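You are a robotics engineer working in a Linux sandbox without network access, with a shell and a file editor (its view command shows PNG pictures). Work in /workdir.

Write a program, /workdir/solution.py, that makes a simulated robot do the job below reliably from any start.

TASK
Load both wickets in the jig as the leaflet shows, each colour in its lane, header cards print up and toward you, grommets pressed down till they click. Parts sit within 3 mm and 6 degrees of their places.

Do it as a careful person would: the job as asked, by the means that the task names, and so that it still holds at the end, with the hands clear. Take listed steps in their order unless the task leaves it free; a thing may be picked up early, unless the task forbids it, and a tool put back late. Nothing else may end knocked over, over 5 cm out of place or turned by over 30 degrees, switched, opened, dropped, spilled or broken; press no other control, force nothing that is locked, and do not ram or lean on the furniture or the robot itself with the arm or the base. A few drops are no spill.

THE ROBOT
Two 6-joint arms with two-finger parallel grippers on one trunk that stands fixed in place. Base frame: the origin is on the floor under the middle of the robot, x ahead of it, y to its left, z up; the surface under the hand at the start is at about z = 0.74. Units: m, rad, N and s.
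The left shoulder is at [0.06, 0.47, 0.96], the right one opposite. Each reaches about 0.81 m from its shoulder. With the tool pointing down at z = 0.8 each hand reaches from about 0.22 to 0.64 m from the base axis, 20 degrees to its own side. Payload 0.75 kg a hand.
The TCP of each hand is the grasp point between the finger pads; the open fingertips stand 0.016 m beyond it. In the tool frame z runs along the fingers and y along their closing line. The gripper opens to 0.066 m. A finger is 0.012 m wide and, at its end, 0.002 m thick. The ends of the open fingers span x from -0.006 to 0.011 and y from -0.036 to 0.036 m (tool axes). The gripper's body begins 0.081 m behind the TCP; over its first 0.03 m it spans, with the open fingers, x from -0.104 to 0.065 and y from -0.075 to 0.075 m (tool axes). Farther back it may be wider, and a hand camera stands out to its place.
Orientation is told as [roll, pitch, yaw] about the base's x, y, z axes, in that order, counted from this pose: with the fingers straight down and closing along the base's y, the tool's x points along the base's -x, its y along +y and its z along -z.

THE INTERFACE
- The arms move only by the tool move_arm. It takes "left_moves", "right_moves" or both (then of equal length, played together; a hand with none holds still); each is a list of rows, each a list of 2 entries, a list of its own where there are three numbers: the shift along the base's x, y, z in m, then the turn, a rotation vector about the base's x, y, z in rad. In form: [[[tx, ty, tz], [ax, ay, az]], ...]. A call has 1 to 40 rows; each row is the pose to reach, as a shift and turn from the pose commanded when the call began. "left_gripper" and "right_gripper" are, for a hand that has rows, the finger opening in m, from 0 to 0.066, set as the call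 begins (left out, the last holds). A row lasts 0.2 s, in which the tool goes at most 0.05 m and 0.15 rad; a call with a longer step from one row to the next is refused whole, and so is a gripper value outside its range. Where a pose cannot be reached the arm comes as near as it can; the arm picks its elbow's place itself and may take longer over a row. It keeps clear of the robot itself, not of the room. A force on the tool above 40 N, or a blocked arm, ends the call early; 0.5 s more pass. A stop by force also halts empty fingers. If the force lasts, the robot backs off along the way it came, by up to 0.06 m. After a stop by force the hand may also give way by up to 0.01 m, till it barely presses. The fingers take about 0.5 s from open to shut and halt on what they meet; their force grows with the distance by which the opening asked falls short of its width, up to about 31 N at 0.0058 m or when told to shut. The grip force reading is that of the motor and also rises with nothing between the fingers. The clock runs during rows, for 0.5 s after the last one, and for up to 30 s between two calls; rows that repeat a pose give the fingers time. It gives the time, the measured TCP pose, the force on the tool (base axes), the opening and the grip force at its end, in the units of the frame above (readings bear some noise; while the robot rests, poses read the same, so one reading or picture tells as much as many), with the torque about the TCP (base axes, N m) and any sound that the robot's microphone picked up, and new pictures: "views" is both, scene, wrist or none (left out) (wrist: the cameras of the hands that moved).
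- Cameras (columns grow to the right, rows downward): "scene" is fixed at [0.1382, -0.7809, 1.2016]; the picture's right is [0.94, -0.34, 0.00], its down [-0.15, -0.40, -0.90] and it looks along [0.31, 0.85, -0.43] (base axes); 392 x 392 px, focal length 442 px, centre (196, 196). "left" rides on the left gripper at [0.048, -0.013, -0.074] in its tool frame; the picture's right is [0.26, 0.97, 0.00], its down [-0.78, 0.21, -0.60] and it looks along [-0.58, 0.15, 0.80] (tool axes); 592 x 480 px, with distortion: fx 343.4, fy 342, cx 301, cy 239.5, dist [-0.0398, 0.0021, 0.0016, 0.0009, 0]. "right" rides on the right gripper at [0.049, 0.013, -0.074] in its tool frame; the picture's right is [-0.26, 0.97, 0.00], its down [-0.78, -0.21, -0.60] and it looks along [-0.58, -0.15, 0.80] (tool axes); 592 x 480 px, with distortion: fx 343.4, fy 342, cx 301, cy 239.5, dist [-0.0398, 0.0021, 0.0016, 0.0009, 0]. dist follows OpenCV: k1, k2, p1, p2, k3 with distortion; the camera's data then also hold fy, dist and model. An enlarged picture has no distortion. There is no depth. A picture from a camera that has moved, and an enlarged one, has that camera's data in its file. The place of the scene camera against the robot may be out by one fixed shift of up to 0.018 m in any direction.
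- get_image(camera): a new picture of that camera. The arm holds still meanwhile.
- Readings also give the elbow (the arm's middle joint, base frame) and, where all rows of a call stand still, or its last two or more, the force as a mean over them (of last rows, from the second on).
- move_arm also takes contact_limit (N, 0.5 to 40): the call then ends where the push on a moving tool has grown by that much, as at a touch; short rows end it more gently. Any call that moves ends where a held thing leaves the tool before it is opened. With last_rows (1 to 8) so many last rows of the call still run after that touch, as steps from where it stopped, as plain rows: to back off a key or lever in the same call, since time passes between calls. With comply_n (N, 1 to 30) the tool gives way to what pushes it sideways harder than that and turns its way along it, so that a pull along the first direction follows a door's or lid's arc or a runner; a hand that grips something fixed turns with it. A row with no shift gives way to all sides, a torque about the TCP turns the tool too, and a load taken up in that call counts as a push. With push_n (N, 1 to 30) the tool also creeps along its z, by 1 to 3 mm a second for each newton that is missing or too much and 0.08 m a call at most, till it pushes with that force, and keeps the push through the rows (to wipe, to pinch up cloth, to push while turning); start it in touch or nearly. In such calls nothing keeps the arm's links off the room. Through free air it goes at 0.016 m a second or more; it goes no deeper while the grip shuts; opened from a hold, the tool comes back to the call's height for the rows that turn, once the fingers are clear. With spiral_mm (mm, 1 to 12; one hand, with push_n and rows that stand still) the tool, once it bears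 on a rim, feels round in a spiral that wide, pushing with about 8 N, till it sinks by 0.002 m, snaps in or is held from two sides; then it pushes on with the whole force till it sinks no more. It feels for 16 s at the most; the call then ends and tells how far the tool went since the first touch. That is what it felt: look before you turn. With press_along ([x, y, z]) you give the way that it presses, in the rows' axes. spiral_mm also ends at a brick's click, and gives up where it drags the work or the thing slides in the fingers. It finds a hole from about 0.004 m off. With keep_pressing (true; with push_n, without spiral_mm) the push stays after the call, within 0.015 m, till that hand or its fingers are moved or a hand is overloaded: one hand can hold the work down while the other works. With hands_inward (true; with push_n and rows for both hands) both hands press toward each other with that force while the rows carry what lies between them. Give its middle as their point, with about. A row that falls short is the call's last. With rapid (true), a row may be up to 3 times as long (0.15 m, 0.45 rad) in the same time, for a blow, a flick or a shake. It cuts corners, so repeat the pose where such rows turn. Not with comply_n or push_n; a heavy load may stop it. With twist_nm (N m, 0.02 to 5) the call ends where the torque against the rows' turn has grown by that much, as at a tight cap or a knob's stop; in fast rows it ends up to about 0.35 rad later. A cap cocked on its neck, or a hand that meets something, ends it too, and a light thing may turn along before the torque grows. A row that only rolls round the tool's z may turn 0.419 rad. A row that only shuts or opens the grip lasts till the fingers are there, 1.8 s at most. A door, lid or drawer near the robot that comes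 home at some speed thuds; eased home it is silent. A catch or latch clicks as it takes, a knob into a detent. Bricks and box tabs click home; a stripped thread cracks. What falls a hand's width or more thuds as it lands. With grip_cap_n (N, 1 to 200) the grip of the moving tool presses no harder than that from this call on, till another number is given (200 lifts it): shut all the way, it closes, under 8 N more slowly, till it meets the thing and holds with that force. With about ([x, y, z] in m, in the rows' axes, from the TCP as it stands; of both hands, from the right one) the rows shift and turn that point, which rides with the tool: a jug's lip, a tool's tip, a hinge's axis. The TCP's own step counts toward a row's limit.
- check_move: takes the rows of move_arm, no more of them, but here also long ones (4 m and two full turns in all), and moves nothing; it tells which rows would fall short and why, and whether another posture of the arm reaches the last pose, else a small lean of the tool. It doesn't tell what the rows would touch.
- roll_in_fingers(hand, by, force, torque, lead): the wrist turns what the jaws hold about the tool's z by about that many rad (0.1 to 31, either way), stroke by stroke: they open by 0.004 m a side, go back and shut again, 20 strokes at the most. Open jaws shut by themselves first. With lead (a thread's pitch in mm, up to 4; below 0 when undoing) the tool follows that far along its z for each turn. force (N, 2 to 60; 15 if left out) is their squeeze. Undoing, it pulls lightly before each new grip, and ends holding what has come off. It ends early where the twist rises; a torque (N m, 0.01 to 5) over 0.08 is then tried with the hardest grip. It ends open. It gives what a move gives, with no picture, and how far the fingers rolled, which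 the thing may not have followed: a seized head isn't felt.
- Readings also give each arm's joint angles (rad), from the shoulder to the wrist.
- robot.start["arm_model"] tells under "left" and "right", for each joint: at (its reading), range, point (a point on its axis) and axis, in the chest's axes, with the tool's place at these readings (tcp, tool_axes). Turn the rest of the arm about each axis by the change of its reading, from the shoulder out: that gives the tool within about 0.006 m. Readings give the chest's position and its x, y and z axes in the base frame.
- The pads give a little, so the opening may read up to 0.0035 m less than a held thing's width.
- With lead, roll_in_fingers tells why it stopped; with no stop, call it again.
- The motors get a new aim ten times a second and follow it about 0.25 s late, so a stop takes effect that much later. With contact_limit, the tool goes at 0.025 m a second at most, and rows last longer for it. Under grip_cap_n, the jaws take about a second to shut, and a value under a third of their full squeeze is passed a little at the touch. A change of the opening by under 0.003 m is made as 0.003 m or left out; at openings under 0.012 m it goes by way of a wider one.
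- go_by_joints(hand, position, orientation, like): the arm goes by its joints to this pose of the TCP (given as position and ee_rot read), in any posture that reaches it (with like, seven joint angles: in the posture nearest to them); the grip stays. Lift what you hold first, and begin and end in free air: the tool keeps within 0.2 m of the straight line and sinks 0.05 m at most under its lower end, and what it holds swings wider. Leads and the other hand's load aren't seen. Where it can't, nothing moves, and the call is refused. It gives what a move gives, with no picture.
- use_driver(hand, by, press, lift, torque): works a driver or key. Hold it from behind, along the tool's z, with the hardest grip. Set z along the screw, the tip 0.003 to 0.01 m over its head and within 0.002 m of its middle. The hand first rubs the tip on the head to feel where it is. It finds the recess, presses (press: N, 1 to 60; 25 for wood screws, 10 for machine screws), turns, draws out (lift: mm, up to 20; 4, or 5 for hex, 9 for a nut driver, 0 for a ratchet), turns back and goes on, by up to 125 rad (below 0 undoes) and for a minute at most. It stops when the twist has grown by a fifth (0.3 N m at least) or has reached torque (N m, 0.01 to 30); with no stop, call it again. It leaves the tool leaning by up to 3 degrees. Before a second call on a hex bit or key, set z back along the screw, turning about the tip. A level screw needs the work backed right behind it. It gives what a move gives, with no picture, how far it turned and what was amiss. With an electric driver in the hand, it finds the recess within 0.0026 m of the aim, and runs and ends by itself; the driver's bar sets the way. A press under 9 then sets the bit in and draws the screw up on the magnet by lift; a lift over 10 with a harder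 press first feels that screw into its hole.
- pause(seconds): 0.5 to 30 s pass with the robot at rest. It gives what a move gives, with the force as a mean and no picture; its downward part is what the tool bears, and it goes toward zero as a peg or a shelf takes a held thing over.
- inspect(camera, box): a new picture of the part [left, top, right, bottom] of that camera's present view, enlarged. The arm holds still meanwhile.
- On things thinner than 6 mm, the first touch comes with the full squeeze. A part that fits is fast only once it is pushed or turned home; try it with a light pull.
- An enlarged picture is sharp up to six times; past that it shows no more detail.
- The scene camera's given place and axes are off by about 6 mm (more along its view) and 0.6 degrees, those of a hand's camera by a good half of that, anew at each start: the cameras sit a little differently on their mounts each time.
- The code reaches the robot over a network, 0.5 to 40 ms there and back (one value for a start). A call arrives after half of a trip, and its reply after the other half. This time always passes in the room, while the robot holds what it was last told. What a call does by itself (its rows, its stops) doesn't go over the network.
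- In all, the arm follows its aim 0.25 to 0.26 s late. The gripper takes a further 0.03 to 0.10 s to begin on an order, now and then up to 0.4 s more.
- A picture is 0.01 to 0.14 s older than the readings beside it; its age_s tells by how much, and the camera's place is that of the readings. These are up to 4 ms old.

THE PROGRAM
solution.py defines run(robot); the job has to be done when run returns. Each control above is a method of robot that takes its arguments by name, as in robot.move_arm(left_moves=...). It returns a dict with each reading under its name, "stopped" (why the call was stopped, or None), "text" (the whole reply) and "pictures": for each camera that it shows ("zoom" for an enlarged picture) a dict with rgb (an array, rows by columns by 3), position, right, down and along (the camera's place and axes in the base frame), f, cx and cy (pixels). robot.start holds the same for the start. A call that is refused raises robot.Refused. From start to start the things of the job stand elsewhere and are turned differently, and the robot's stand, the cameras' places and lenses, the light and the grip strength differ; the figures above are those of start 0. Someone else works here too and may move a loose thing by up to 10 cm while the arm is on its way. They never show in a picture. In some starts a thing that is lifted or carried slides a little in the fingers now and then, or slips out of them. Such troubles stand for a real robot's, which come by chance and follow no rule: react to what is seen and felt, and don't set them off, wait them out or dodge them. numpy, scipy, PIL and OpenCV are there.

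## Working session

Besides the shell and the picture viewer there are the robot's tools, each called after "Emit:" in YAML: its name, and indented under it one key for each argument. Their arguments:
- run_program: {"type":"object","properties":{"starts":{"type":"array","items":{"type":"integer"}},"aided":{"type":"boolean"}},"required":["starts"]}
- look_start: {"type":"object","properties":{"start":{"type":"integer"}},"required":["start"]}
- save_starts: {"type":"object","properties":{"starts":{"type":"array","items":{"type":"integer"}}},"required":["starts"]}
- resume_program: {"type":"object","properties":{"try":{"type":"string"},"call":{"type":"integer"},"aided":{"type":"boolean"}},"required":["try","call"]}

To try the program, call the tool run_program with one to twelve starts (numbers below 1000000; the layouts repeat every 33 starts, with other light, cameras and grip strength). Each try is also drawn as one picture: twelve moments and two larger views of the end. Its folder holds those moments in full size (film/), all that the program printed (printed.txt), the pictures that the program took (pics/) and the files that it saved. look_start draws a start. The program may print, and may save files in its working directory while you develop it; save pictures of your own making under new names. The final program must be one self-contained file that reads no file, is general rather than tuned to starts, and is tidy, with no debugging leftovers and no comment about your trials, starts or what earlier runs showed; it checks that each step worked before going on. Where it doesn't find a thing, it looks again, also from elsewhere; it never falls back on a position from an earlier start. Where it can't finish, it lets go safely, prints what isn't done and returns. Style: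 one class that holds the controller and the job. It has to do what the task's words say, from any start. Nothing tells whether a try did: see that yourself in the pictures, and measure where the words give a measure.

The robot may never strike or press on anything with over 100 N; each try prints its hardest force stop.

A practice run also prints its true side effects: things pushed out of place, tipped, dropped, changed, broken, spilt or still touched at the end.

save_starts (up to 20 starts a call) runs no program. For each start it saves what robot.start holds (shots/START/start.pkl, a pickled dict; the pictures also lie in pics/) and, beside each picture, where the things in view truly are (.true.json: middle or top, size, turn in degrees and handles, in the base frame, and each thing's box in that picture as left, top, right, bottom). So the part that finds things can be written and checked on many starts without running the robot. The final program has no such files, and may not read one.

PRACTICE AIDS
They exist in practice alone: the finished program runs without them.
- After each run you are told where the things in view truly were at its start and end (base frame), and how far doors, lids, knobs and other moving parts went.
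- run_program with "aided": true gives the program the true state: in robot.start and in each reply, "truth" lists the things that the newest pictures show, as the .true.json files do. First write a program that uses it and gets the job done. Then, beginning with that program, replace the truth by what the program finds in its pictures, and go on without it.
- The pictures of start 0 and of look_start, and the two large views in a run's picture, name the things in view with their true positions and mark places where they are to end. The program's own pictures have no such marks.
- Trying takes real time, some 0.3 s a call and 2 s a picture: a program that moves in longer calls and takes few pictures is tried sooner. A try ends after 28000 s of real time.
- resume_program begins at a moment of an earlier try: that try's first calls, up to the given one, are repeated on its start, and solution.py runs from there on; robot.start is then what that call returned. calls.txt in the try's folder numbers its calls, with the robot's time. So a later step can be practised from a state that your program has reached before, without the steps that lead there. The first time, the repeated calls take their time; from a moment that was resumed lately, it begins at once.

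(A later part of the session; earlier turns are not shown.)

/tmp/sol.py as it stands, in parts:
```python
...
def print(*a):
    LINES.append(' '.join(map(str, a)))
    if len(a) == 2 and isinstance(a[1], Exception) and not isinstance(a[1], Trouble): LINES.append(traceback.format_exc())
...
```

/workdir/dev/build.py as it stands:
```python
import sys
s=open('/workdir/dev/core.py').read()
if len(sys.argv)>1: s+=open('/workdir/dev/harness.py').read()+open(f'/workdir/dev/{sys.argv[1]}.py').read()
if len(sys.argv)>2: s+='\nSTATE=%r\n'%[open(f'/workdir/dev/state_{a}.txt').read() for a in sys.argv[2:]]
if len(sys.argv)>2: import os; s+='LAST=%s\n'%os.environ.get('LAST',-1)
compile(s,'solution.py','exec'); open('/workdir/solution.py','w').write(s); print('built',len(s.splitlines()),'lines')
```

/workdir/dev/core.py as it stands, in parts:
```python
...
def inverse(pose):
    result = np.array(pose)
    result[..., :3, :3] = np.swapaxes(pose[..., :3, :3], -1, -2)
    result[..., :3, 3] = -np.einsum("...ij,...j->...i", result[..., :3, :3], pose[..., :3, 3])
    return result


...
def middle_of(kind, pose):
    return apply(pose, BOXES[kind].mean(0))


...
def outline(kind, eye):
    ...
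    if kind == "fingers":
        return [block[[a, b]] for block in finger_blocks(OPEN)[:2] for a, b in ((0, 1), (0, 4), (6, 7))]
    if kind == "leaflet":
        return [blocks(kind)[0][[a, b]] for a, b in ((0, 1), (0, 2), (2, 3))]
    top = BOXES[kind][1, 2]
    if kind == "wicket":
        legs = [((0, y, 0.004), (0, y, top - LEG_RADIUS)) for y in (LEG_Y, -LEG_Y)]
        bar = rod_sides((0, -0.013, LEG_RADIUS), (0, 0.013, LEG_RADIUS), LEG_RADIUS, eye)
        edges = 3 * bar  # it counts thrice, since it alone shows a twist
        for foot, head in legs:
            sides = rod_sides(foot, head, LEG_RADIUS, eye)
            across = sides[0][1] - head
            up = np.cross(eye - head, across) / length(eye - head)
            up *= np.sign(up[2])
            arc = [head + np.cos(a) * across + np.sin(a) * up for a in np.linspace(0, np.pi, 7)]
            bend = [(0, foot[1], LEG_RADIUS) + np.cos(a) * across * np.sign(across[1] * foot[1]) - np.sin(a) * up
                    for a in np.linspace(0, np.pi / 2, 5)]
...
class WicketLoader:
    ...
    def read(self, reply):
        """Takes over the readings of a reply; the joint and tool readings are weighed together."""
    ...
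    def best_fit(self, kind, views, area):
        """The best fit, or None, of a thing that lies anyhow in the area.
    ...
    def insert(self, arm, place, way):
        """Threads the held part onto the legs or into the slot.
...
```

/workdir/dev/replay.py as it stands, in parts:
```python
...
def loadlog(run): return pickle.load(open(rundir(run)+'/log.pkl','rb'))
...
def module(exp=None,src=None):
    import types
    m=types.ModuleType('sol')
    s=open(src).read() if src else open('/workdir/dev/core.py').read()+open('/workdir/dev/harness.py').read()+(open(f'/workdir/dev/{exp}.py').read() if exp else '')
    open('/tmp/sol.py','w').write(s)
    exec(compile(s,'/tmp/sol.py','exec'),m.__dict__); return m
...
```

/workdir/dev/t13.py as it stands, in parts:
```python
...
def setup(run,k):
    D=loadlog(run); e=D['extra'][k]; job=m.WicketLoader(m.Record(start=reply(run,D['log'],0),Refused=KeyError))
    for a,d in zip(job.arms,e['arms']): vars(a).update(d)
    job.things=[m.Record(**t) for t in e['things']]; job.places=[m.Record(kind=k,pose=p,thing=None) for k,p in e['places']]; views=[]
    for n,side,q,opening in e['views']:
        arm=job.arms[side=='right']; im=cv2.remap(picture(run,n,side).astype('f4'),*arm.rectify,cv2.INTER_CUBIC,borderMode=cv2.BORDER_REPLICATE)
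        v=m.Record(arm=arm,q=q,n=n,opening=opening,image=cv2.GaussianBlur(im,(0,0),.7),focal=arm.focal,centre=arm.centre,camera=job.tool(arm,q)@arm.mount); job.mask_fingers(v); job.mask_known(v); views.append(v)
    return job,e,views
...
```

```bash
cd /workdir; cat dev/replay.py | head -50; grep -l "best_fit wicket" runs/*/dev.txt | while read f; do echo "== $f"; grep -A1 "best_fit wicket" $f | grep -v '^--' | cut -c1-170 | head -14; done | head -150; nproc
```

```text
import pickle, glob, sys, cv2, numpy as np
sys.path.insert(0,'/workdir/dev')
from util import mont
def rundir(run): return glob.glob(f'/workdir/runs/{run}')[0]
import functools, os
@functools.cache
def loadlog(run): return pickle.load(open(rundir(run)+'/log.pkl','rb'))
@functools.cache
def names(run):
    files=sorted({int(os.path.basename(f).split('_')[0]) for f in glob.glob(rundir(run)+'/pics/*.png')})
    ns=[i for i,l in enumerate(loadlog(run)['log']) if l[2].get('pictures')]
    assert len(ns)==len(files),(len(ns),len(files))
    return dict(zip(ns,files))
def picture(run,n,cam):
    return cv2.imread(f'{rundir(run)}/pics/{names(run)[n]:03d}_{cam}.png')[:,:,::-1].copy()
def reply(run,log,n):
    r=dict(log[n][2]); r['pictures']={k:dict(p,rgb=picture(run,n,k)) for k,p in r.get('pictures',{}).items()}; return r
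class End(BaseException): pass
class Fake:
    offline=True
    class Refused(Exception): pass
    def __init__(s,run,stop=None):
        s.run=run; s.log=loadlog(run)['log']; s.i=0; s.start=reply(run,s.log,0); s.stop=stop or len(s.log)-1
    def __getattr__(s,name):
        def g(**k):
            s.i+=1
            if s.i>s.stop or s.log[s.i][0]!=name: raise End(f'end at {s.i} {name}')
            if 'refused' in s.log[s.i][2]: raise s.Refused(s.log[s.i][2]['refused'])
            return reply(s.run,s.log,s.i)
        return g
def module(exp=None,src=None):
    import types
    m=types.ModuleType('sol')
    s=open(src).read() if src else open('/workdir/dev/core.py').read()+open('/workdir/dev/harness.py').read()+(open(f'/workdir/dev/{exp}.py').read() if exp else '')
    open('/tmp/sol.py','w').write(s)
    exec(compile(s,'/tmp/sol.py','exec'),m.__dict__); return m
def showfits(m,run,idx,cols=3,size=None,crop=None,fn='/workdir/dev/t.png',guess=False):
    D=loadlog(run); st=reply(run,D['log'],0); arms={s:m.WicketLoader.describe_arm(s,st) for s in m.SIDES}; ims=[];lab=[]
    for i in idx:
        f=D['fits'][i]
        for n,side,cam,focal,centre in f['views'][-2:]:
            im=cv2.remap(picture(run,n,side),*arms[side].rectify,cv2.INTER_CUBIC); v=m.Record(camera=cam,focal=focal,centre=centre)
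            z=1
            if crop:
                c=m.project(v,m.apply(m.inverse(cam)@f['pose'],crop[1] if len(crop)>1 else m.BOXES[f['kind']].mean(0))); z=400/crop[0]
                M=np.array([[z,0,200-z*c[0]],[0,z,200-z*c[1]]]); im=cv2.warpAffine(im,M,(400,400),flags=cv2.INTER_CUBIC); v.focal=focal*z; v.centre=centre*z+M[:,2]
            if guess: m.draw(v,f['kind'],f['guess'],im=im,col=(255,255,0))
            ims.append(m.draw(v,f['kind'],f['pose'],im=im)); lab.append('#%d [%d] %s %.2f'%(i,n,f['kind'],f['support']))
    mont(ims,cols,fn=fn,size=size,labels=lab)
== runs/033_start2/dev.txt
  [432] best_fit wicket 2s #102 0.23 0.64 0.53 0.56 -> 0.64
  [439] best_fit wicket 1s #106 0.00 0.24 0.25 0.27 
  [450] best_fit wicket 2s #112 0.27 0.32 0.39 0.46 
  [462] best_fit wicket 3s #118 0.36 0.44 0.48 0.38 
  [474] best_fit wicket 3s #124 0.50 0.35 0.34 0.43 
  [486] best_fit wicket 3s #130 1.00 0.18 0.14 0.18 
  [498] best_fit wicket 3s #136 0.00 0.38 0.56 0.32 -> 0.56
  [508] best_fit wicket 2s #140 0.00 0.32 0.32 0.30 
  [520] best_fit wicket 3s #146 0.00 0.79 0.32 0.96 
  [532] best_fit wicket 3s #152 0.40 0.35 0.32 0.32 
  [544] best_fit wicket 3s #158 0.00 0.28 0.28 0.29 
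  [556] best_fit wicket 3s #164 0.00 0.49 0.49 0.33 
  [568] best_fit wicket 3s #170 0.00 0.30 0.29 0.29 
  [580] best_fit wicket 2s #176 0.00 0.41 0.58 0.50 -> 0.58
== runs/034_start10/dev.txt
  [195] best_fit wicket 6s #90 0.08 0.58 0.92 0.28 0.88 1.00 -> 0.58
  [201] best_fit wicket 5s #96 0.11 0.53 0.25 0.21 -> 0.53
  [213] best_fit wicket 8s #102 0.13 0.58 0.80 0.88 0.87 0.75 0.87 -> 0.58
  [219] best_fit wicket 6s #109 0.12 0.54 0.25 0.19 -> 0.54
  [231] best_fit wicket 12s #115 0.50 0.63 0.34 0.15 0.24 0.28 0.45 -> 0.63
  [237] best_fit wicket 3s #122 0.06 0.47 0.25 0.15 
  [249] best_fit wicket 6s #128 0.14 0.31 0.42 0.44 0.35 0.42 0.33 
  [261] best_fit wicket 5s #137 0.33 0.24 0.26 0.30 0.33 0.31 
  [273] best_fit wicket 5s #145 0.13 0.72 0.69 0.40 0.34 0.33 -> 0.72
  [280] best_fit wicket 3s #151 0.00 0.54 0.34 0.34 -> 0.54
  [293] best_fit wicket 5s #157 0.00 0.39 0.28 0.59 -> 0.59
  [299] best_fit wicket 3s #161 0.00 0.20 0.27 0.50 
  [311] best_fit wicket 5s #167 0.31 0.39 0.38 0.41 0.45 0.43 
  [323] best_fit wicket 6s #175 0.00 0.33 0.29 0.25 0.48 
== runs/034_start11/dev.txt
  [164] best_fit wicket 5s #76 0.16 0.63 1.00 0.55 0.17 0.14 0.52 -> 0.63
  [173] best_fit wicket 4s #83 0.00 0.42 0.44 0.38 0.91 0.85 0.86 -> 0.86
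  [173] FOUND wicket [170. -74.  41.] y-1 t6 true[-82.  -7.   0.] y-12 t0
  [190] best_fit wicket 6s #93 0.22 0.86 1.00 0.30 0.95 0.93 0.42 -> 0.93
  [196] best_fit wicket 6s #100 0.00 0.71 0.72 0.73 0.80 0.86 0.88 -> 0.72
  [196] FOUND wicket [ 162. -118.   14.] y179 t97 true[-74.  37.  27.] y-12 t0
  [212] best_fit wicket 6s #110 0.26 0.52 0.14 0.60 0.42 0.63 0.56 -> 0.63
  [218] best_fit wicket 7s #117 0.00 0.51 0.96 0.40 0.88 0.85 0.67 -> 0.96
  [218] FOUND wicket [ 186. -169.    3.] y102 t88 true[-98.  88.  38.] y-12 t0
== runs/034_start12/dev.txt
  [109] best_fit wicket 5s #80 0.09 0.58 0.42 0.14 0.75 -> 0.58
  [115] best_fit wicket 3s #85 0.23 0.50 0.51 -> 0.51
  [124] best_fit wicket 5s #89 0.03 0.53 0.22 0.52 0.42 -> 0.53
  [130] best_fit wicket 2s #94 0.10 0.58 0.33 0.37 -> 0.58
  [140] best_fit wicket 5s #99 0.17 0.85 0.14 0.31 -> 0.85
  [146] best_fit wicket 4s #103 0.07 0.56 0.41 0.42 -> 0.56
  [155] best_fit wicket 6s #108 0.10 0.30 0.45 0.44 
  [163] best_fit wicket 7s #113 0.00 0.33 0.30 0.33 0.41 
  [173] best_fit wicket 8s #119 0.16 0.27 0.47 0.36 0.38 0.36 0.37 
  [181] best_fit wicket 12s #127 0.00 0.32 0.30 0.29 
  [191] best_fit wicket 6s #132 0.00 0.29 0.23 0.31 0.42 0.29 0.24 
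  [201] best_fit wicket 6s #140 0.00 0.25 0.25 0.34 0.54 0.38 -> 0.54
  [208] best_fit wicket 3s #146 0.00 0.30 0.41 
  [217] best_fit wicket 5s #150 0.00 0.34 0.25 0.43 0.36 0.30 0.30 
== runs/034_start13/dev.txt
  [165] best_fit wicket 5s #74 0.27 0.76 0.07 0.40 0.68 -> 0.76
  [171] best_fit wicket 3s #79 0.38 0.79 0.26 -> 0.79
  [171] FOUND wicket [-23. -66.  30.] y-21 t91 true[ 2.  0. -2.] y4 t90
== runs/034_start2/dev.txt
  [155] best_fit wicket 6s #74 0.11 0.71 0.52 0.74 0.22 0.21 -> 0.74
  [162] best_fit wicket 3s #80 0.15 0.84 0.44 -> 0.84
  [162] FOUND wicket [  72. -121.    3.] y152 t91 true[-1. -0. -1.] y267 t90
== runs/034_start5/dev.txt
  [188] best_fit wicket 6s #94 0.11 0.37 0.32 0.55 0.29 0.44 -> 0.55
  [195] best_fit wicket 3s #100 0.14 0.32 0.31 0.26 0.28 
  [206] best_fit wicket 9s #107 0.71 0.35 0.59 0.38 0.43 0.26 0.23 -> 0.59
  [213] best_fit wicket 6s #114 0.00 0.77 0.30 0.30 
  [224] best_fit wicket 11s #120 0.17 0.54 0.78 0.92 0.22 0.34 0.36 -> 0.54
  [231] best_fit wicket 5s #127 1.00 0.53 0.37 0.47 -> 0.53
  [242] best_fit wicket 6s #133 0.16 0.61 0.29 0.43 0.43 0.44 -> 0.61
  [249] best_fit wicket 3s #139 0.00 0.00 0.00 0.37 0.24 0.13 0.12 
  [260] best_fit wicket 5s #148 0.14 0.43 0.24 0.42 0.30 0.41 0.35 
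  [272] best_fit wicket 5s #157 0.00 0.34 0.39 0.21 0.59 0.47 -> 0.59
  [279] best_fit wicket 3s #163 0.00 0.22 0.21 0.36 0.47 0.49 
  [290] best_fit wicket 6s #171 0.00 0.49 0.58 0.58 0.54 0.58 -> 0.58
  [297] best_fit wicket 3s #177 0.00 0.66 0.46 0.12 0.26 0.33 0.24 -> 0.66
  [297] FOUND wicket [-292. -519.   43.] y179 t89 true[350. 332. -41.] y-14 t90
== runs/047_start34/dev.txt
  [134] best_fit wicket 6s #81 0.22 0.43 0.51 0.41 0.84 -> 0.84
  [140] #86 fit_anyho wick s0.37 n54 c0.6 (-2.5 -0.0 0.6|-1.3 4.6 -0.5)
  [140] best_fit wicket 5s #86 0.37 0.49 0.85 -> 0.85
  [140] FOUND wicket [23. 73. 67.] y3 t0 true[-1. -0. -0.] y4 t0
  [251] best_fit wicket 7s #122 0.35 0.83 0.63 0.33 -> 0.83
  [257] #126 fit_anyho wick s0.00 n0 c1.0 (0.0 0.0 -0.0|0.0 0.0 0.0)
  [257] best_fit wicket 4s #126 0.00 0.89 0.44 0.39 -> 0.89
  [257] FOUND wicket [  69. -318.    4.] y140 t92 true[-1. -1. -2.] y-13 t90
== runs/047_start38/dev.txt
  [133] best_fit wicket 7s #89 0.19 0.78 0.73 0.70 0.72 -> 0.78
  [139] #94 fit_anyho wick s0.62 n22 c0.8 (-4.6 -0.2 0.7|1.7 7.7 -2.5)
  [139] best_fit wicket 3s #94 0.62 0.87 0.57 0.57 -> 0.57
  [147] #98 fit_resti wick s0.07 n42 c1.0 (-0.2 0.0 0.0|0.1 0.1 0.0)
  [147] best_fit wicket 8s #99 0.10 0.82 0.61 0.73 0.68 -> 0.73
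  [153] #104 fit_anyho wick s0.40 n44 c0.7 (-0.3 -3.1 0.3|2.2 0.7 -0.5)
  [153] best_fit wicket 4s #104 0.40 0.87 0.60 0.64 -> 0.64
  [163] #108 fit_resti wick s0.10 n42 c1.0 (-0.1 0.6 -0.0|-0.1 -0.1 -0.1)
  [163] best_fit wicket 6s #109 0.30 0.39 0.47 0.31 0.27 0.41 0.25 
  [171] #116 fit_resti wick s0.10 n42 c1.0 (-0.4 0.4 0.0|-0.0 0.0 0.1)
  [171] best_fit wicket 6s #117 0.10 0.52 0.24 0.12 0.73 0.09 0.49 -> 0.52
  [177] #124 fit_anyho wick s0.08 n67 c0.3 (0.1 0.1 -0.1|-1.8 0.8 -1.8)
  [177] best_fit wicket 3s #124 0.08 0.45 0.40 0.46 0.38 0.39 
  [187] #130 fit_resti wick s0.10 n42 c1.0 (-0.2 0.7 0.0|0.0 -0.0 -0.0)
== runs/047_start45/dev.txt
  [112] best_fit wicket 5s #75 0.19 0.75 0.49 0.75 0.54 0.44 0.43 -> 0.54
  [118] #82 fit_anyho wick s0.11 n58 c0.3 (0.3 -0.1 -1.6|1.5 -3.8 7.4)
  [118] best_fit wicket 3s #82 0.11 0.41 0.31 0.56 -> 0.56
  [126] #86 fit_resti wick s0.09 n46 c1.0 (-1.2 2.5 0.0|0.1 0.0 0.2)
  [126] best_fit wicket 6s #87 0.13 0.77 0.53 0.81 0.60 0.40 0.47 -> 0.60
  [132] #94 fit_anyho wick s0.34 n82 c0.8 (-1.5 -1.9 -0.2|4.1 4.7 -3.0)
  [132] best_fit wicket 6s #94 0.34 0.91 0.73 0.54 0.45 0.54 -> 0.54
  [142] #100 fit_resti wick s0.07 n42 c1.0 (-0.5 0.2 -0.0|-0.2 -0.1 0.2)
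  [142] best_fit wicket 8s #101 0.28 0.68 0.56 0.31 0.75 0.20 -> 0.68
  [148] #107 fit_anyho wick s0.19 n93 c0.6 (-0.5 -3.0 -0.5|0.1 4.1 -8.1)
  [148] best_fit wicket 4s #107 0.19 0.89 0.40 0.57 0.50 0.47 0.59 -> 0.57
  [157] #114 fit_resti wick s0.07 n42 c1.0 (-0.2 -0.4 -0.0|0.0 0.0 0.1)
  [157] best_fit wicket 6s #115 0.00 0.45 0.37 0.64 0.54 -> 0.64
  [163] #120 fit_anyho wick s0.00 n0 c1.0 (0.0 0.0 -0.0|0.0 0.0 0.0)
== runs/047_start51/dev.txt
  [106] best_fit wicket 5s #71 0.29 0.38 0.38 0.92 -> 0.92
  [112] #75 fit_anyho wick s0.28 n76 c0.6 (-4.1 2.1 0.6|-4.1 7.9 -0.1)
  [112] best_fit wicket 3s #75 0.28 0.47 0.26 0.87 -> 0.87
  [112] FOUND wicket [35. 63. 67.] y-4 t0 true[ 0. -0. -0.] y-4 t0
  [192] best_fit wicket 6s #99 0.26 0.83 0.84 0.23 0.50 0.46 -> 0.83
  [201] #105 fit_anyho wick s0.06 n89 c0.3 (0.2 -0.7 0.0|-0.1 -0.1 -1.2)
  [201] best_fit wicket 3s #105 0.06 0.88 0.65 -> 0.88
  [201] FOUND wicket [ 93. -19.   3.] y54 t90 true[ 0. -0. -1.] y172 t90
== runs/047_start56/dev.txt
  [135] best_fit wicket 8s #93 0.22 0.87 0.61 0.54 0.36 -> 0.87
  [142] #98 fit_anyho wick s0.22 n47 c0.6 (-3.2 -0.8 -0.0|0.5 6.2 -5.4)
  [142] best_fit wicket 3s #98 0.22 0.90 0.53 -> 0.90
  [142] FOUND wicket [ 59. 159.   3.] y157 t90 true[-1. -0. -1.] y70 t90
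== runs/047_start62/dev.txt
  [245] best_fit wicket 5s #105 0.25 0.76 0.82 0.42 0.46 0.47 -> 0.82
  [252] #111 fit_anyho wick s0.42 n15 c0.8 (-0.8 -2.7 0.0|-1.0 0.4 1.9)
  [252] best_fit wicket 3s #111 0.42 0.92 0.63 0.62 -> 0.92
  [252] FOUND wicket [ 93. -79.   3.] y-69 t89 true[-0. -0. -1.] y177 t90
== runs/048_start38/dev.txt
  [12] best_fit wicket 7s #1 0.07 0.73 0.79 0.67 0.78 -> 0.73
  [18] best_fit wicket 4s #6 0.50 0.82 0.58 0.55 -> 0.82
  [18] FOUND wicket [ 20. 159.  15.] y-18 t89 true[-2.  0. -0.] y252 t90
== runs/049_start45/dev.txt
  [12] best_fit wicket 7s #1 0.18 0.79 0.45 0.72 0.50 0.48 0.58 -> 0.79
  [18] best_fit wicket 4s #8 0.39 0.86 0.41 -> 0.86
  [18] FOUND wicket [38. 99. 16.] y-166 t89 true[-0. -1. -1.] y-78 t90
  [60] best_fit wicket 6s #27 0.15 0.74 0.57 0.50 0.49 -> 0.74
  [66] best_fit wicket 3s #32 0.00 0.92 0.52 -> 0.92
  [66] FOUND wicket [-258.   69.    5.] y-149 t90 true[-0.  0. -3.] y111 t90
== runs/060_start134/dev.txt
  [228] best_fit wicket 5s #99 0.46 0.69 0.59 0.49 0.62 -> 0.69
  [235] best_fit wicket 3s #104 0.59 0.59 0.54 0.48 0.50 -> 0.59
2
```

```bash
cd /workdir; cat > dev/t26.py <<'EOF'
"""lying / wedged wickets: best_fit with the bar counted once against thrice"""
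import sys,json,re,time; sys.path.insert(0,'/workdir/dev')
from replay import *
import t13
J=t13.J; J.update({'3':(.48,.15),'4':(.48,-.1)})
src=open('/workdir/dev/core.py').read()
open('/tmp/c1_%s.py'%sys.argv[1],'w').write(src.replace('edges = 3 * bar','edges = %s * bar'%sys.argv[1]))
m=t13.m=module(src='/tmp/c1_%s.py'%sys.argv[1])
np.set_printoptions(precision=0,suppress=True)
for run in '034_start11 034_start13 034_start2 034_start5 034_start12 047_start34 047_start38 047_start45 047_start51 047_start56 047_start62 048_start38 049_start45 060_start134 061_start134 066_start12 066_start15'.split():
    D=loadlog(run); key=str(int(run.split('start')[1])%33)
    ks=[k for k,e in enumerate(D['extra'] or []) if e['kind']=='wicket'][:4]
    for k in ks:
        try: job,e,views=t13.setup(run,k)
        except Exception as x: print(run,k,'ERR',x); continue
        s=m.inverse(job.arms[0].base)[:3,3]; o=np.array([.48 if s[0]<.505 else .53,round(s[1]/.05)*.05,.74])
        f=job.best_fit('wicket',views,e['area'])
        T=[t for v in e['views'] for t in D['log'][v[0]][2].get('truth') or [] if 'wicket' in t['name'] and 'holder' not in t['name']]
        if f is None: print(run,k,'none',flush=True); continue
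        c=m.middle_of('wicket',f.pose)+o
        t=min(T,key=lambda t:np.linalg.norm(c-t['centre'])) if T else None
        print(run,k,'s%.2f'%f.support,'err %.0f'%(1e3*np.linalg.norm(c-t['centre'])) if t else '', 'tilt %.0f/%.0f'%(np.degrees(np.arccos(f.pose[2,2])),t['tilt']) if t else '',flush=True)
EOF
(OMP_NUM_THREADS=1 python dev/t26.py 1 > /tmp/o1.txt 2>&1 &) ; sleep 2; OMP_NUM_THREADS=1 timeout 560 python dev/t26.py 3 > /tmp/o3.txt 2>&1; sleep 5; paste /tmp/o1.txt /tmp/o3.txt | column -t -s$'\t'
```

```text
bash: column: command not found
```

```bash
cd /workdir; sleep 10; paste /tmp/o1.txt /tmp/o3.txt | expand -t 56
```

```text
034_start11 0 s0.85 err 1 tilt 0/0                      034_start11 0 s0.80 err 3 tilt 1/0
034_start11 1 none                                      034_start11 1 none
034_start11 2 s0.86 err 1 tilt 0/0                      034_start11 2 s0.82 err 1 tilt 0/0
034_start11 3 none                                      034_start11 3 none
034_start13 0 s0.83 err 1 tilt 92/90                    034_start13 0 s0.85 err 1 tilt 92/90
034_start13 1 s0.94 err 2 tilt 91/90                    034_start13 1 s0.94 err 2 tilt 90/90
034_start2 0 s0.86 err 3 tilt 93/90                     034_start2 0 s0.85 err 3 tilt 93/90
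034_start2 1 s0.92 err 1 tilt 91/90                     034_start2 1 s0.90 err 1 tilt 90/90
034_start5 0 s0.76 err 3 tilt 90/90                     034_start5 0 s0.67 err 4 tilt 88/90
034_start5 1 none                                       034_start5 1 none
034_start5 2 s0.72 err 4 tilt 88/90                     034_start5 2 s0.76 err 4 tilt 88/90
034_start5 3 s0.88 err 4 tilt 90/90                     034_start5 3 s0.87 err 4 tilt 90/90
034_start12 0 s0.77 err 2 tilt 94/90                    034_start12 0 s0.83 err 4 tilt 89/90
034_start12 1 s0.74 err 6 tilt 93/90                    034_start12 1 s0.78 err 1 tilt 91/90
034_start12 2 s0.75 err 4 tilt 96/90                    034_start12 2 s0.79 err 5 tilt 93/90
034_start12 3 s0.77 err 5 tilt 91/90                    034_start12 3 s0.79 err 5 tilt 90/90
047_start34 0 s0.88 err 2 tilt 0/0                      047_start34 0 s0.85 err 1 tilt 1/0
047_start34 1 s0.84 err 1 tilt 0/0                      047_start34 1 s0.86 err 1 tilt 0/0
047_start34 2 s0.82 err 2 tilt 91/90                    047_start34 2 s0.83 err 2 tilt 91/90
047_start34 3 s0.90 err 3 tilt 92/90                    047_start34 3 s0.90 err 3 tilt 92/90
047_start38 0 s0.78 err 5 tilt 91/90                    047_start38 0 s0.80 err 5 tilt 90/90
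047_start38 1 s0.87 err 2 tilt 90/90                    047_start38 1 s0.85 err 2 tilt 90/90
047_start38 2 s0.82 err 6 tilt 87/90                    047_start38 2 s0.78 err 7 tilt 89/90
047_start38 3 s0.88 err 2 tilt 89/90                    047_start38 3 s0.87 err 2 tilt 89/90
047_start45 0 s0.81 err 4 tilt 85/90                    047_start45 0 s0.79 err 5 tilt 81/90
047_start45 1 s0.51 err 143 tilt 4/90                   047_start45 1 s0.55 err 143 tilt 4/90
047_start45 2 s0.78 err 5 tilt 87/90                    047_start45 2 s0.79 err 4 tilt 87/90
047_start45 3 s0.91 err 3 tilt 88/90                    047_start45 3 s0.93 err 3 tilt 88/90
047_start51 0 s0.89 err 1 tilt 1/0                      047_start51 0 s0.90 err 2 tilt 3/0
047_start51 1 s0.86 err 1 tilt 0/0                      047_start51 1 s0.85 err 1 tilt 0/0
047_start51 2 s0.83 err 1 tilt 94/90                    047_start51 2 s0.84 err 1 tilt 94/90
047_start51 3 s0.88 err 1 tilt 89/90                    047_start51 3 s0.88 err 1 tilt 88/90
047_start56 0 s0.87 err 2 tilt 93/90                    047_start56 0 s0.88 err 2 tilt 93/90
047_start56 1 s0.90 err 2 tilt 90/90                    047_start56 1 s0.91 err 1 tilt 90/90
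047_start62 0 s0.82 err 8 tilt 94/90                    047_start62 0 s0.82 err 8 tilt 94/90
047_start62 1 s0.92 err 1 tilt 89/90                    047_start62 1 s0.92 err 1 tilt 89/90
048_start38 0 ERR 'left'                                048_start38 0 ERR 'left'
048_start38 1 ERR 'left'                                048_start38 1 ERR 'left'
049_start45 0 ERR 'left'                                049_start45 0 ERR 'left'
049_start45 1 ERR 'left'                                049_start45 1 ERR 'left'
049_start45 2 ERR 'left'                                049_start45 2 ERR 'left'
049_start45 3 ERR 'left'                                049_start45 3 ERR 'left'
060_start134 0 s0.91 err 2 tilt 53/54                   060_start134 0 s0.88 err 2 tilt 53/54
060_start134 1 s0.90 err 1 tilt 53/54                   060_start134 1 s0.90 err 1 tilt 53/54
060_start134 2 s0.93 err 1 tilt 54/54                   060_start134 2 s0.92 err 1 tilt 54/54
060_start134 3 s0.86 err 1 tilt 53/54                   060_start134 3 s0.85 err 1 tilt 53/54
061_start134 0 ERR 'left'                               061_start134 0 ERR 'left'
061_start134 1 ERR 'left'                               061_start134 1 ERR 'left'
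066_start12 0 s0.73 err 12 tilt 114/111                 066_start12 0 s0.72 err 4 tilt 107/111
066_start12 1 s0.86 err 4 tilt 112/111                  066_start12 1 s0.87 err 4 tilt 112/111
066_start12 2 s0.79 err 4 tilt 90/90                    066_start12 2 s0.80 err 4 tilt 90/90
066_start12 3 s0.88 err 3 tilt 90/90                    066_start12 3 s0.86 err 3 tilt 89/90
066_start15 0 s0.83 err 3 tilt 90/90                    066_start15 0 s0.84 err 3 tilt 90/90
066_start15 1 s0.95 err 1 tilt 90/90                    066_start15 1 s0.95 err 1 tilt 90/90
066_start15 2 s0.87 err 2 tilt 90/90                    066_start15 2 s0.87 err 2 tilt 90/90
066_start15 3 s0.92 err 2 tilt 90/90                    066_start15 3 s0.91 err 2 tilt 90/90
```

```bash
cd /workdir; python dev/build.py e14
```

```text
built 2178 lines
```

Emit:
run_program:
  starts: [12,15,18,19,25,27,29,31]
  aided: true

```text
start 12: the program ran to its end; ended at 1538 s after 870 calls; force stops 0; side effects: none; picture: runs/067_start12/film.png
truly, at the start (base frame, m): wire wicket middle [0.568, 0.196, 0.786], turned -123.0 degrees; backing card middle [0.463, 0.36, 0.756], turned -86.0 degrees; blue bag wad middle [0.378, 0.155, 0.747], turned -106.0 degrees; blue bag wad middle [0.422, 0.255, 0.747], turned -89.0 degrees; header card middle [0.615, 0.372, 0.756], turned -86.0 degrees; wire wicket middle [0.614, -0.189, 0.786], turned -92.0 degrees; backing card middle [0.398, -0.345, 0.756], turned -90.0 degrees; pink bag wad middle [0.402, -0.151, 0.747], turned -106.0 degrees; pink bag wad middle [0.418, -0.264, 0.747], turned -92.0 degrees; header card middle [0.55, -0.345, 0.756], turned -90.0 degrees; rubber grommet middle [0.46, 0.434, 0.746], turned 30.0 degrees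; rubber grommet middle [0.544, -0.42, 0.746], turned -136.0 degrees; rubber grommet middle [0.599, -0.12, 0.746], turned -176.0 degrees; card rest middle [0.445, -0.345, 0.747], turned -90.0 degrees; wire holder middle [0.568, 0.196, 0.753], turned -123.0 degrees; wire holder middle [0.614, -0.189, 0.753], turned -92.0 degrees
truly, at the end (base frame, m): wire wicket middle [0.53, 0.052, 0.786], turned -90.0 degrees; backing card middle [0.453, 0.052, 0.768], turned -89.0 degrees; blue bag wad middle [0.452, 0.053, 0.777], turned -90.0 degrees; blue bag wad middle [0.452, 0.053, 0.791], turned -90.0 degrees; header card middle [0.524, 0.052, 0.8], turned -90.0 degrees; wire wicket middle [0.53, -0.052, 0.786], turned -90.0 degrees; backing card middle [0.453, -0.051, 0.768], turned -91.0 degrees; pink bag wad middle [0.453, -0.051, 0.777], turned -90.0 degrees; pink bag wad middle [0.453, -0.052, 0.791], turned -91.0 degrees; header card middle [0.524, -0.052, 0.8], turned -90.0 degrees; rubber grommet middle [0.599, -0.12, 0.746], turned -176.0 degrees; wire holder middle [0.613, -0.191, 0.753], turned -93.0 degrees; card rest middle [0.445, -0.345, 0.747], turned -90.0 degrees; leaflet middle [0.78, -0.076, 0.873], turned -95.0 degrees; wire holder middle [0.567, 0.198, 0.753], turned -123.0 degrees; card rest middle [0.51, 0.364, 0.747], turned -86.0 degrees
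real 1168 s ['Trouble: dropped', 'Trouble: dropped', 'Trouble: the left arm was stopped: stopped in row 7 (left hand): the h', 'Trouble: dropped', 'Trouble: dropped', 'Trouble: dropped', 'Trouble: dropped', 'Trouble: dropped']

start 15: the program ran to its end; ended at 1425 s after 787 calls; force stops 0; side effects: none; picture: runs/067_start15/film.png
truly, at the start (base frame, m): wire wicket middle [0.54, 0.186, 0.786], turned -61.0 degrees; backing card middle [0.344, 0.397, 0.756], turned -99.0 degrees; blue bag wad middle [0.344, 0.152, 0.747], turned -106.0 degrees; blue bag wad middle [0.351, 0.263, 0.747], turned -84.0 degrees; header card middle [0.494, 0.373, 0.756], turned -99.0 degrees; wire wicket middle [0.507, -0.226, 0.786], turned -78.0 degrees; backing card middle [0.48, -0.351, 0.756], turned -97.0 degrees; pink bag wad middle [0.313, -0.164, 0.747], turned -96.0 degrees; pink bag wad middle [0.365, -0.261, 0.747], turned -88.0 degrees; header card middle [0.631, -0.369, 0.756], turned -97.0 degrees; rubber grommet middle [0.547, 0.114, 0.746], turned -31.0 degrees; rubber grommet middle [0.703, 0.316, 0.746], turned 68.0 degrees; rubber grommet middle [0.621, -0.096, 0.746], turned -30.0 degrees; rubber grommet middle [0.576, -0.18, 0.746], turned -38.0 degrees; wire holder middle [0.507, -0.226, 0.753], turned -78.0 degrees; wire holder middle [0.54, 0.186, 0.753], turned -61.0 degrees
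truly, at the end (base frame, m): wire wicket middle [0.48, 0.053, 0.786], turned -90.0 degrees; backing card middle [0.402, 0.052, 0.768], turned -90.0 degrees; blue bag wad middle [0.403, 0.054, 0.777], turned -91.0 degrees; blue bag wad middle [0.402, 0.054, 0.791], turned -90.0 degrees; header card middle [0.475, 0.053, 0.8], turned -90.0 degrees; wire wicket middle [0.479, -0.052, 0.786], turned -90.0 degrees; backing card middle [0.403, -0.053, 0.768], turned -90.0 degrees; pink bag wad middle [0.402, -0.052, 0.777], turned -90.0 degrees; pink bag wad middle [0.401, -0.052, 0.791], turned -90.0 degrees; header card middle [0.475, -0.052, 0.8], turned -90.0 degrees; rubber grommet middle [0.547, 0.114, 0.746], turned -31.0 degrees; rubber grommet middle [0.703, 0.316, 0.746], turned 68.0 degrees; rubber grommet middle [0.621, -0.096, 0.746], turned -30.0 degrees; rubber grommet middle [0.576, -0.18, 0.746], turned -38.0 degrees; wire holder middle [0.506, -0.226, 0.753], turned -78.0 degrees; wire holder middle [0.538, 0.187, 0.753], turned -61.0 degrees
real 1126 s ['Trouble: dropped', "Trouble: the backing isn't where it was", 'Trouble: dropped', 'Trouble: dropped', 'Trouble: dropped', 'Trouble: dropped', 'Trouble: dropped', 'Trouble: dropped']

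start 18: the program ran to its end; ended at 1473 s after 842 calls; force stops 0; side effects: none; picture: runs/067_start18/film.png
truly, at the start (base frame, m): wire wicket middle [0.589, 0.222, 0.786], turned -108.0 degrees; backing card middle [0.364, 0.446, 0.756], turned -91.0 degrees; blue bag wad middle [0.296, 0.274, 0.747], turned -92.0 degrees; blue bag wad middle [0.44, 0.352, 0.747], turned 89.0 degrees; header card middle [0.516, 0.445, 0.756], turned -91.0 degrees; wire wicket middle [0.552, -0.109, 0.786], turned -104.0 degrees; backing card middle [0.472, -0.27, 0.756], turned -85.0 degrees; pink bag wad middle [0.372, -0.063, 0.747], turned 101.0 degrees; pink bag wad middle [0.337, -0.169, 0.747], turned -87.0 degrees; header card middle [0.623, -0.256, 0.756], turned -85.0 degrees; rubber grommet middle [0.378, 0.506, 0.746], turned -157.0 degrees; rubber grommet middle [0.3, 0.549, 0.746], turned 88.0 degrees; rubber grommet middle [0.498, -0.197, 0.746], turned -26.0 degrees; wire holder middle [0.552, -0.109, 0.753], turned -104.0 degrees; card rest middle [0.518, -0.266, 0.747], turned -85.0 degrees
truly, at the end (base frame, m): wire wicket middle [0.48, 0.152, 0.786], turned -90.0 degrees; backing card middle [0.404, 0.153, 0.768], turned -91.0 degrees; blue bag wad middle [0.403, 0.151, 0.777], turned -89.0 degrees; blue bag wad middle [0.403, 0.151, 0.791], turned -89.0 degrees; header card middle [0.475, 0.152, 0.8], turned -89.0 degrees; wire wicket middle [0.48, 0.048, 0.786], turned -90.0 degrees; backing card middle [0.404, 0.047, 0.768], turned -89.0 degrees; pink bag wad middle [0.403, 0.049, 0.791], turned -90.0 degrees; pink bag wad middle [0.403, 0.046, 0.777], turned -88.0 degrees; header card middle [0.476, 0.047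, 0.8], turned -89.0 degrees; wire holder middle [0.551, -0.109, 0.753], turned -104.0 degrees; wire holder middle [0.588, 0.223, 0.753], turned -108.0 degrees; leaflet middle [0.752, 0.024, 0.873], turned -92.0 degrees; card rest middle [0.518, -0.266, 0.747], turned -85.0 degrees
real 1091 s ['Trouble: dropped', 'Trouble: dropped', 'Trouble: dropped', 'Trouble: the right arm was stopped: stopped in row 7 (right hand): the', 'Trouble: dropped', 'Trouble: dropped', 'Trouble: dropped', 'Trouble: dropped']

start 19: the program ran to its end; ended at 1458 s after 825 calls; force stops 0; side effects: none; picture: runs/067_start19/film.png
truly, at the start (base frame, m): wire wicket middle [0.484, 0.152, 0.786], turned -110.0 degrees; backing card middle [0.314, 0.282, 0.756], turned -89.0 degrees; blue bag wad middle [0.337, 0.12, 0.747], turned 95.0 degrees; blue bag wad middle [0.338, 0.204, 0.747], turned -91.0 degrees; header card middle [0.466, 0.285, 0.756], turned -89.0 degrees; wire wicket middle [0.548, -0.256, 0.786], turned -93.0 degrees; backing card middle [0.409, -0.386, 0.756], turned -93.0 degrees; pink bag wad middle [0.36, -0.184, 0.747], turned -88.0 degrees; pink bag wad middle [0.32, -0.289, 0.747], turned -97.0 degrees; header card middle [0.56, -0.393, 0.756], turned -93.0 degrees; rubber grommet middle [0.323, 0.347, 0.746], turned -85.0 degrees; rubber grommet middle [0.519, 0.304, 0.746], turned -109.0 degrees; rubber grommet middle [0.426, -0.464, 0.746], turned 112.0 degrees; rubber grommet middle [0.593, -0.015, 0.746], turned 171.0 degrees; wire holder middle [0.484, 0.152, 0.753], turned -110.0 degrees; card rest middle [0.361, 0.283, 0.747], turned -89.0 degrees
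truly, at the end (base frame, m): wire wicket middle [0.48, 0.002, 0.786], turned -90.0 degrees; backing card middle [0.402, 0.003, 0.768], turned -90.0 degrees; blue bag wad middle [0.404, 0.003, 0.791], turned -90.0 degrees; blue bag wad middle [0.402, 0.003, 0.777], turned -91.0 degrees; header card middle [0.475, 0.002, 0.8], turned -91.0 degrees; wire wicket middle [0.48, -0.102, 0.786], turned -90.0 degrees; backing card middle [0.403, -0.101, 0.768], turned -91.0 degrees; pink bag wad middle [0.403, -0.102, 0.791], turned -90.0 degrees; pink bag wad middle [0.402, -0.102, 0.777], turned -90.0 degrees; header card middle [0.475, -0.103, 0.8], turned -90.0 degrees; rubber grommet middle [0.323, 0.347, 0.746], turned -85.0 degrees; rubber grommet middle [0.519, 0.304, 0.746], turned -109.0 degrees; rubber grommet middle [0.593, -0.015, 0.746], turned 171.0 degrees; wire holder middle [0.547, -0.257, 0.753], turned -93.0 degrees; card rest middle [0.456, -0.388, 0.747], turned -93.0 degrees; wire holder middle [0.481, 0.153, 0.753], turned -110.0 degrees
real 1100 s ['Trouble: dropped', 'Trouble: dropped', 'Trouble: dropped', 'Trouble: dropped', 'Trouble: dropped', 'Trouble: dropped', 'Trouble: dropped', 'Trouble: dropped']

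start 25: the program ran to its end; ended at 1569 s after 851 calls; force stops 0; side effects: none; picture: runs/067_start25/film.png
truly, at the start (base frame, m): backing card middle [0.37, 0.336, 0.756], turned -83.0 degrees; blue bag wad middle [0.305, 0.088, 0.747], turned -95.0 degrees; blue bag wad middle [0.381, 0.187, 0.747], turned -100.0 degrees; header card middle [0.521, 0.355, 0.756], turned -83.0 degrees; wire wicket middle [0.491, -0.282, 0.786], turned -59.0 degrees; backing card middle [0.298, -0.411, 0.756], turned -93.0 degrees; pink bag wad middle [0.334, -0.218, 0.747], turned -85.0 degrees; pink bag wad middle [0.45, -0.506, 0.747], turned 89.0 degrees; header card middle [0.45, -0.419, 0.756], turned -93.0 degrees; rubber grommet middle [0.498, 0.107, 0.746], turned -55.0 degrees; rubber grommet middle [0.549, -0.024, 0.746], turned 59.0 degrees; rubber grommet middle [0.521, -0.413, 0.746], turned -92.0 degrees; wire holder middle [0.528, 0.173, 0.753], turned -77.0 degrees; card rest middle [0.345, -0.413, 0.747], turned -93.0 degrees; leaflet middle [0.681, 0.003, 0.873], turned -92.0 degrees; wire holder middle [0.491, -0.282, 0.753], turned -59.0 degrees
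truly, at the end (base frame, m): wire wicket middle [0.48, 0.002, 0.786], turned -90.0 degrees; backing card middle [0.403, 0.003, 0.768], turned -90.0 degrees; blue bag wad middle [0.403, 0.001, 0.791], turned -90.0 degrees; blue bag wad middle [0.402, 0.002, 0.777], turned -90.0 degrees; header card middle [0.475, 0.003, 0.8], turned -90.0 degrees; wire wicket middle [0.48, -0.102, 0.786], turned -90.0 degrees; backing card middle [0.403, -0.103, 0.768], turned -90.0 degrees; pink bag wad middle [0.402, -0.103, 0.777], turned -90.0 degrees; pink bag wad middle [0.402, -0.101, 0.791], turned -90.0 degrees; header card middle [0.31, -0.252, 0.761], turned 50.0 degrees; rubber grommet middle [0.498, 0.107, 0.746], turned -55.0 degrees; rubber grommet middle [0.471, -0.204, 0.746], turned 30.0 degrees; rubber grommet middle [0.521, -0.413, 0.746], turned -92.0 degrees; rubber grommet middle [0.533, -0.193, 0.746], turned -111.0 degrees; card rest middle [0.345, -0.413, 0.747], turned -93.0 degrees; card rest middle [0.417, 0.342, 0.747], turned -83.0 degrees
real 1189 s ['Trouble: dropped', 'Trouble: dropped', 'Trouble: dropped', 'Trouble: dropped', 'Trouble: dropped', 'Trouble: dropped', 'Trouble: dropped', 'Trouble: dropped']

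start 27: the program ran to its end; ended at 1303 s after 746 calls; force stops 0; side effects: none; picture: runs/067_start27/film.png
truly, at the start (base frame, m): wire wicket middle [0.534, 0.319, 0.786], turned -58.0 degrees; backing card middle [0.303, 0.454, 0.756], turned -95.0 degrees; blue bag wad middle [0.305, 0.269, 0.747], turned -88.0 degrees; blue bag wad middle [0.343, 0.357, 0.747], turned -86.0 degrees; header card middle [0.454, 0.441, 0.756], turned -95.0 degrees; backing card middle [0.367, -0.259, 0.756], turned -94.0 degrees; pink bag wad middle [0.33, -0.065, 0.747], turned -79.0 degrees; pink bag wad middle [0.347, -0.169, 0.747], turned -92.0 degrees; header card middle [0.519, -0.268, 0.756], turned -94.0 degrees; rubber grommet middle [0.551, 0.104, 0.746], turned 166.0 degrees; rubber grommet middle [0.626, -0.17, 0.746], turned 172.0 degrees; rubber grommet middle [0.351, -0.328, 0.746], turned 35.0 degrees; card rest middle [0.414, -0.262, 0.747], turned -94.0 degrees; wire holder middle [0.495, -0.085, 0.753], turned -86.0 degrees; wire holder middle [0.534, 0.319, 0.753], turned -58.0 degrees; card rest middle [0.349, 0.45, 0.747], turned -95.0 degrees
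truly, at the end (base frame, m): wire wicket middle [0.48, 0.152, 0.786], turned -90.0 degrees; backing card middle [0.402, 0.153, 0.768], turned -90.0 degrees; blue bag wad middle [0.403, 0.152, 0.777], turned -90.0 degrees; blue bag wad middle [0.402, 0.153, 0.791], turned -91.0 degrees; header card middle [0.475, 0.152, 0.8], turned -90.0 degrees; wire wicket middle [0.48, 0.048, 0.786], turned -90.0 degrees; backing card middle [0.404, 0.047, 0.768], turned -90.0 degrees; pink bag wad middle [0.403, 0.047, 0.777], turned -90.0 degrees; pink bag wad middle [0.402, 0.047, 0.791], turned -90.0 degrees; header card middle [0.474, 0.047, 0.8], turned -90.0 degrees; rubber grommet middle [0.551, 0.104, 0.746], turned 166.0 degrees; rubber grommet middle [0.351, -0.328, 0.746], turned 35.0 degrees; wire holder middle [0.495, -0.083, 0.753], turned -86.0 degrees; leaflet middle [0.706, 0.086, 0.873], turned -89.0 degrees; card rest middle [0.414, -0.262, 0.747], turned -94.0 degrees; wire holder middle [0.533, 0.32, 0.753], turned -58.0 degrees
real 1036 s ['Trouble: dropped', 'Trouble: dropped', 'Trouble: dropped', 'Trouble: dropped', 'Trouble: dropped', 'Trouble: dropped', 'Trouble: dropped', 'Trouble: dropped']

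start 29: the program ran to its end; ended at 1504 s after 855 calls; force stops 0; side effects: none; picture: runs/067_start29/film.png
truly, at the start (base frame, m): wire wicket middle [0.595, 0.194, 0.786], turned -70.0 degrees; backing card middle [0.347, 0.447, 0.756], turned -86.0 degrees; blue bag wad middle [0.339, 0.246, 0.747], turned -101.0 degrees; blue bag wad middle [0.328, 0.348, 0.747], turned -87.0 degrees; header card middle [0.499, 0.456, 0.756], turned -86.0 degrees; backing card middle [0.311, -0.272, 0.756], turned -93.0 degrees; pink bag wad middle [0.376, -0.056, 0.747], turned -95.0 degrees; pink bag wad middle [0.316, -0.156, 0.747], turned -82.0 degrees; header card middle [0.463, -0.279, 0.756], turned -93.0 degrees; rubber grommet middle [0.561, 0.086, 0.746], turned 39.0 degrees; rubber grommet middle [0.467, -0.337, 0.746], turned 48.0 degrees; rubber grommet middle [0.519, -0.256, 0.746], turned -164.0 degrees; card rest middle [0.358, -0.274, 0.747], turned -93.0 degrees; wire holder middle [0.512, -0.049, 0.753], turned -98.0 degrees; wire holder middle [0.595, 0.194, 0.753], turned -70.0 degrees; card rest middle [0.394, 0.45, 0.747], turned -86.0 degrees
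truly, at the end (base frame, m): wire wicket middle [0.48, 0.152, 0.786], turned -90.0 degrees; backing card middle [0.403, 0.153, 0.768], turned -90.0 degrees; blue bag wad middle [0.403, 0.151, 0.777], turned -90.0 degrees; blue bag wad middle [0.402, 0.151, 0.791], turned -90.0 degrees; header card middle [0.474, 0.151, 0.8], turned -90.0 degrees; wire wicket middle [0.48, 0.048, 0.786], turned -90.0 degrees; pink bag wad middle [0.403, 0.048, 0.777], turned -90.0 degrees; pink bag wad middle [0.402, 0.048, 0.791], turned -90.0 degrees; header card middle [0.475, 0.048, 0.8], turned -90.0 degrees; rubber grommet middle [0.534, 0.303, 0.746], turned 25.0 degrees; wire holder middle [0.511, -0.05, 0.753], turned -97.0 degrees; wire holder middle [0.594, 0.195, 0.753], turned -70.0 degrees; leaflet middle [0.745, 0.197, 0.873], turned -89.0 degrees; card rest middle [0.358, -0.274, 0.747], turned -93.0 degrees
real 1086 s ['Trouble: dropped', 'Trouble: dropped', 'Trouble: dropped', 'Trouble: dropped', 'Trouble: dropped', 'Trouble: dropped', 'Trouble: dropped', 'Trouble: dropped']

start 31: the program ran to its end; ended at 1424 s after 830 calls; force stops 0; side effects: none; picture: runs/067_start31/film.png
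truly, at the start (base frame, m): wire wicket middle [0.601, 0.227, 0.786], turned -82.0 degrees; backing card middle [0.353, 0.457, 0.756], turned -82.0 degrees; blue bag wad middle [0.368, 0.256, 0.747], turned -86.0 degrees; blue bag wad middle [0.329, 0.358, 0.747], turned -84.0 degrees; header card middle [0.504, 0.478, 0.756], turned -82.0 degrees; wire wicket middle [0.617, -0.003, 0.786], turned -76.0 degrees; backing card middle [0.378, -0.257, 0.756], turned -101.0 degrees; pink bag wad middle [0.328, -0.057, 0.747], turned -84.0 degrees; pink bag wad middle [0.323, -0.163, 0.747], turned -88.0 degrees; header card middle [0.527, -0.287, 0.756], turned -101.0 degrees; rubber grommet middle [0.429, 0.573, 0.746], turned 97.0 degrees; rubber grommet middle [0.454, 0.343, 0.746], turned 155.0 degrees; rubber grommet middle [0.586, 0.124, 0.746], turned -131.0 degrees; rubber grommet middle [0.466, -0.112, 0.746], turned 131.0 degrees; card rest middle [0.424, -0.266, 0.747], turned -101.0 degrees; wire holder middle [0.617, -0.003, 0.753], turned -76.0 degrees
truly, at the end (base frame, m): wire wicket middle [0.48, 0.152, 0.786], turned -90.0 degrees; backing card middle [0.403, 0.152, 0.768], turned -90.0 degrees; blue bag wad middle [0.402, 0.152, 0.777], turned -90.0 degrees; blue bag wad middle [0.403, 0.151, 0.791], turned -89.0 degrees; header card middle [0.474, 0.151, 0.8], turned -90.0 degrees; wire wicket middle [0.48, 0.048, 0.786], turned -90.0 degrees; backing card middle [0.403, 0.049, 0.768], turned -90.0 degrees; pink bag wad middle [0.403, 0.047, 0.777], turned -90.0 degrees; pink bag wad middle [0.403, 0.046, 0.791], turned -89.0 degrees; header card middle [0.474, 0.047, 0.8], turned -90.0 degrees; wire holder middle [0.615, -0.004, 0.753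], turned -75.0 degrees; wire holder middle [0.6, 0.227, 0.753], turned -82.0 degrees; leaflet middle [0.766, 0.132, 0.873], turned -89.0 degrees; card rest middle [0.424, -0.266, 0.747], turned -101.0 degrees; card rest middle [0.4, 0.464, 0.747], turned -82.0 degrees
real 1068 s ['Trouble: dropped', 'Trouble: dropped', 'Trouble: dropped', 'Trouble: dropped', 'Trouble: dropped', 'Trouble: dropped', 'Trouble: dropped', 'Trouble: dropped']
```

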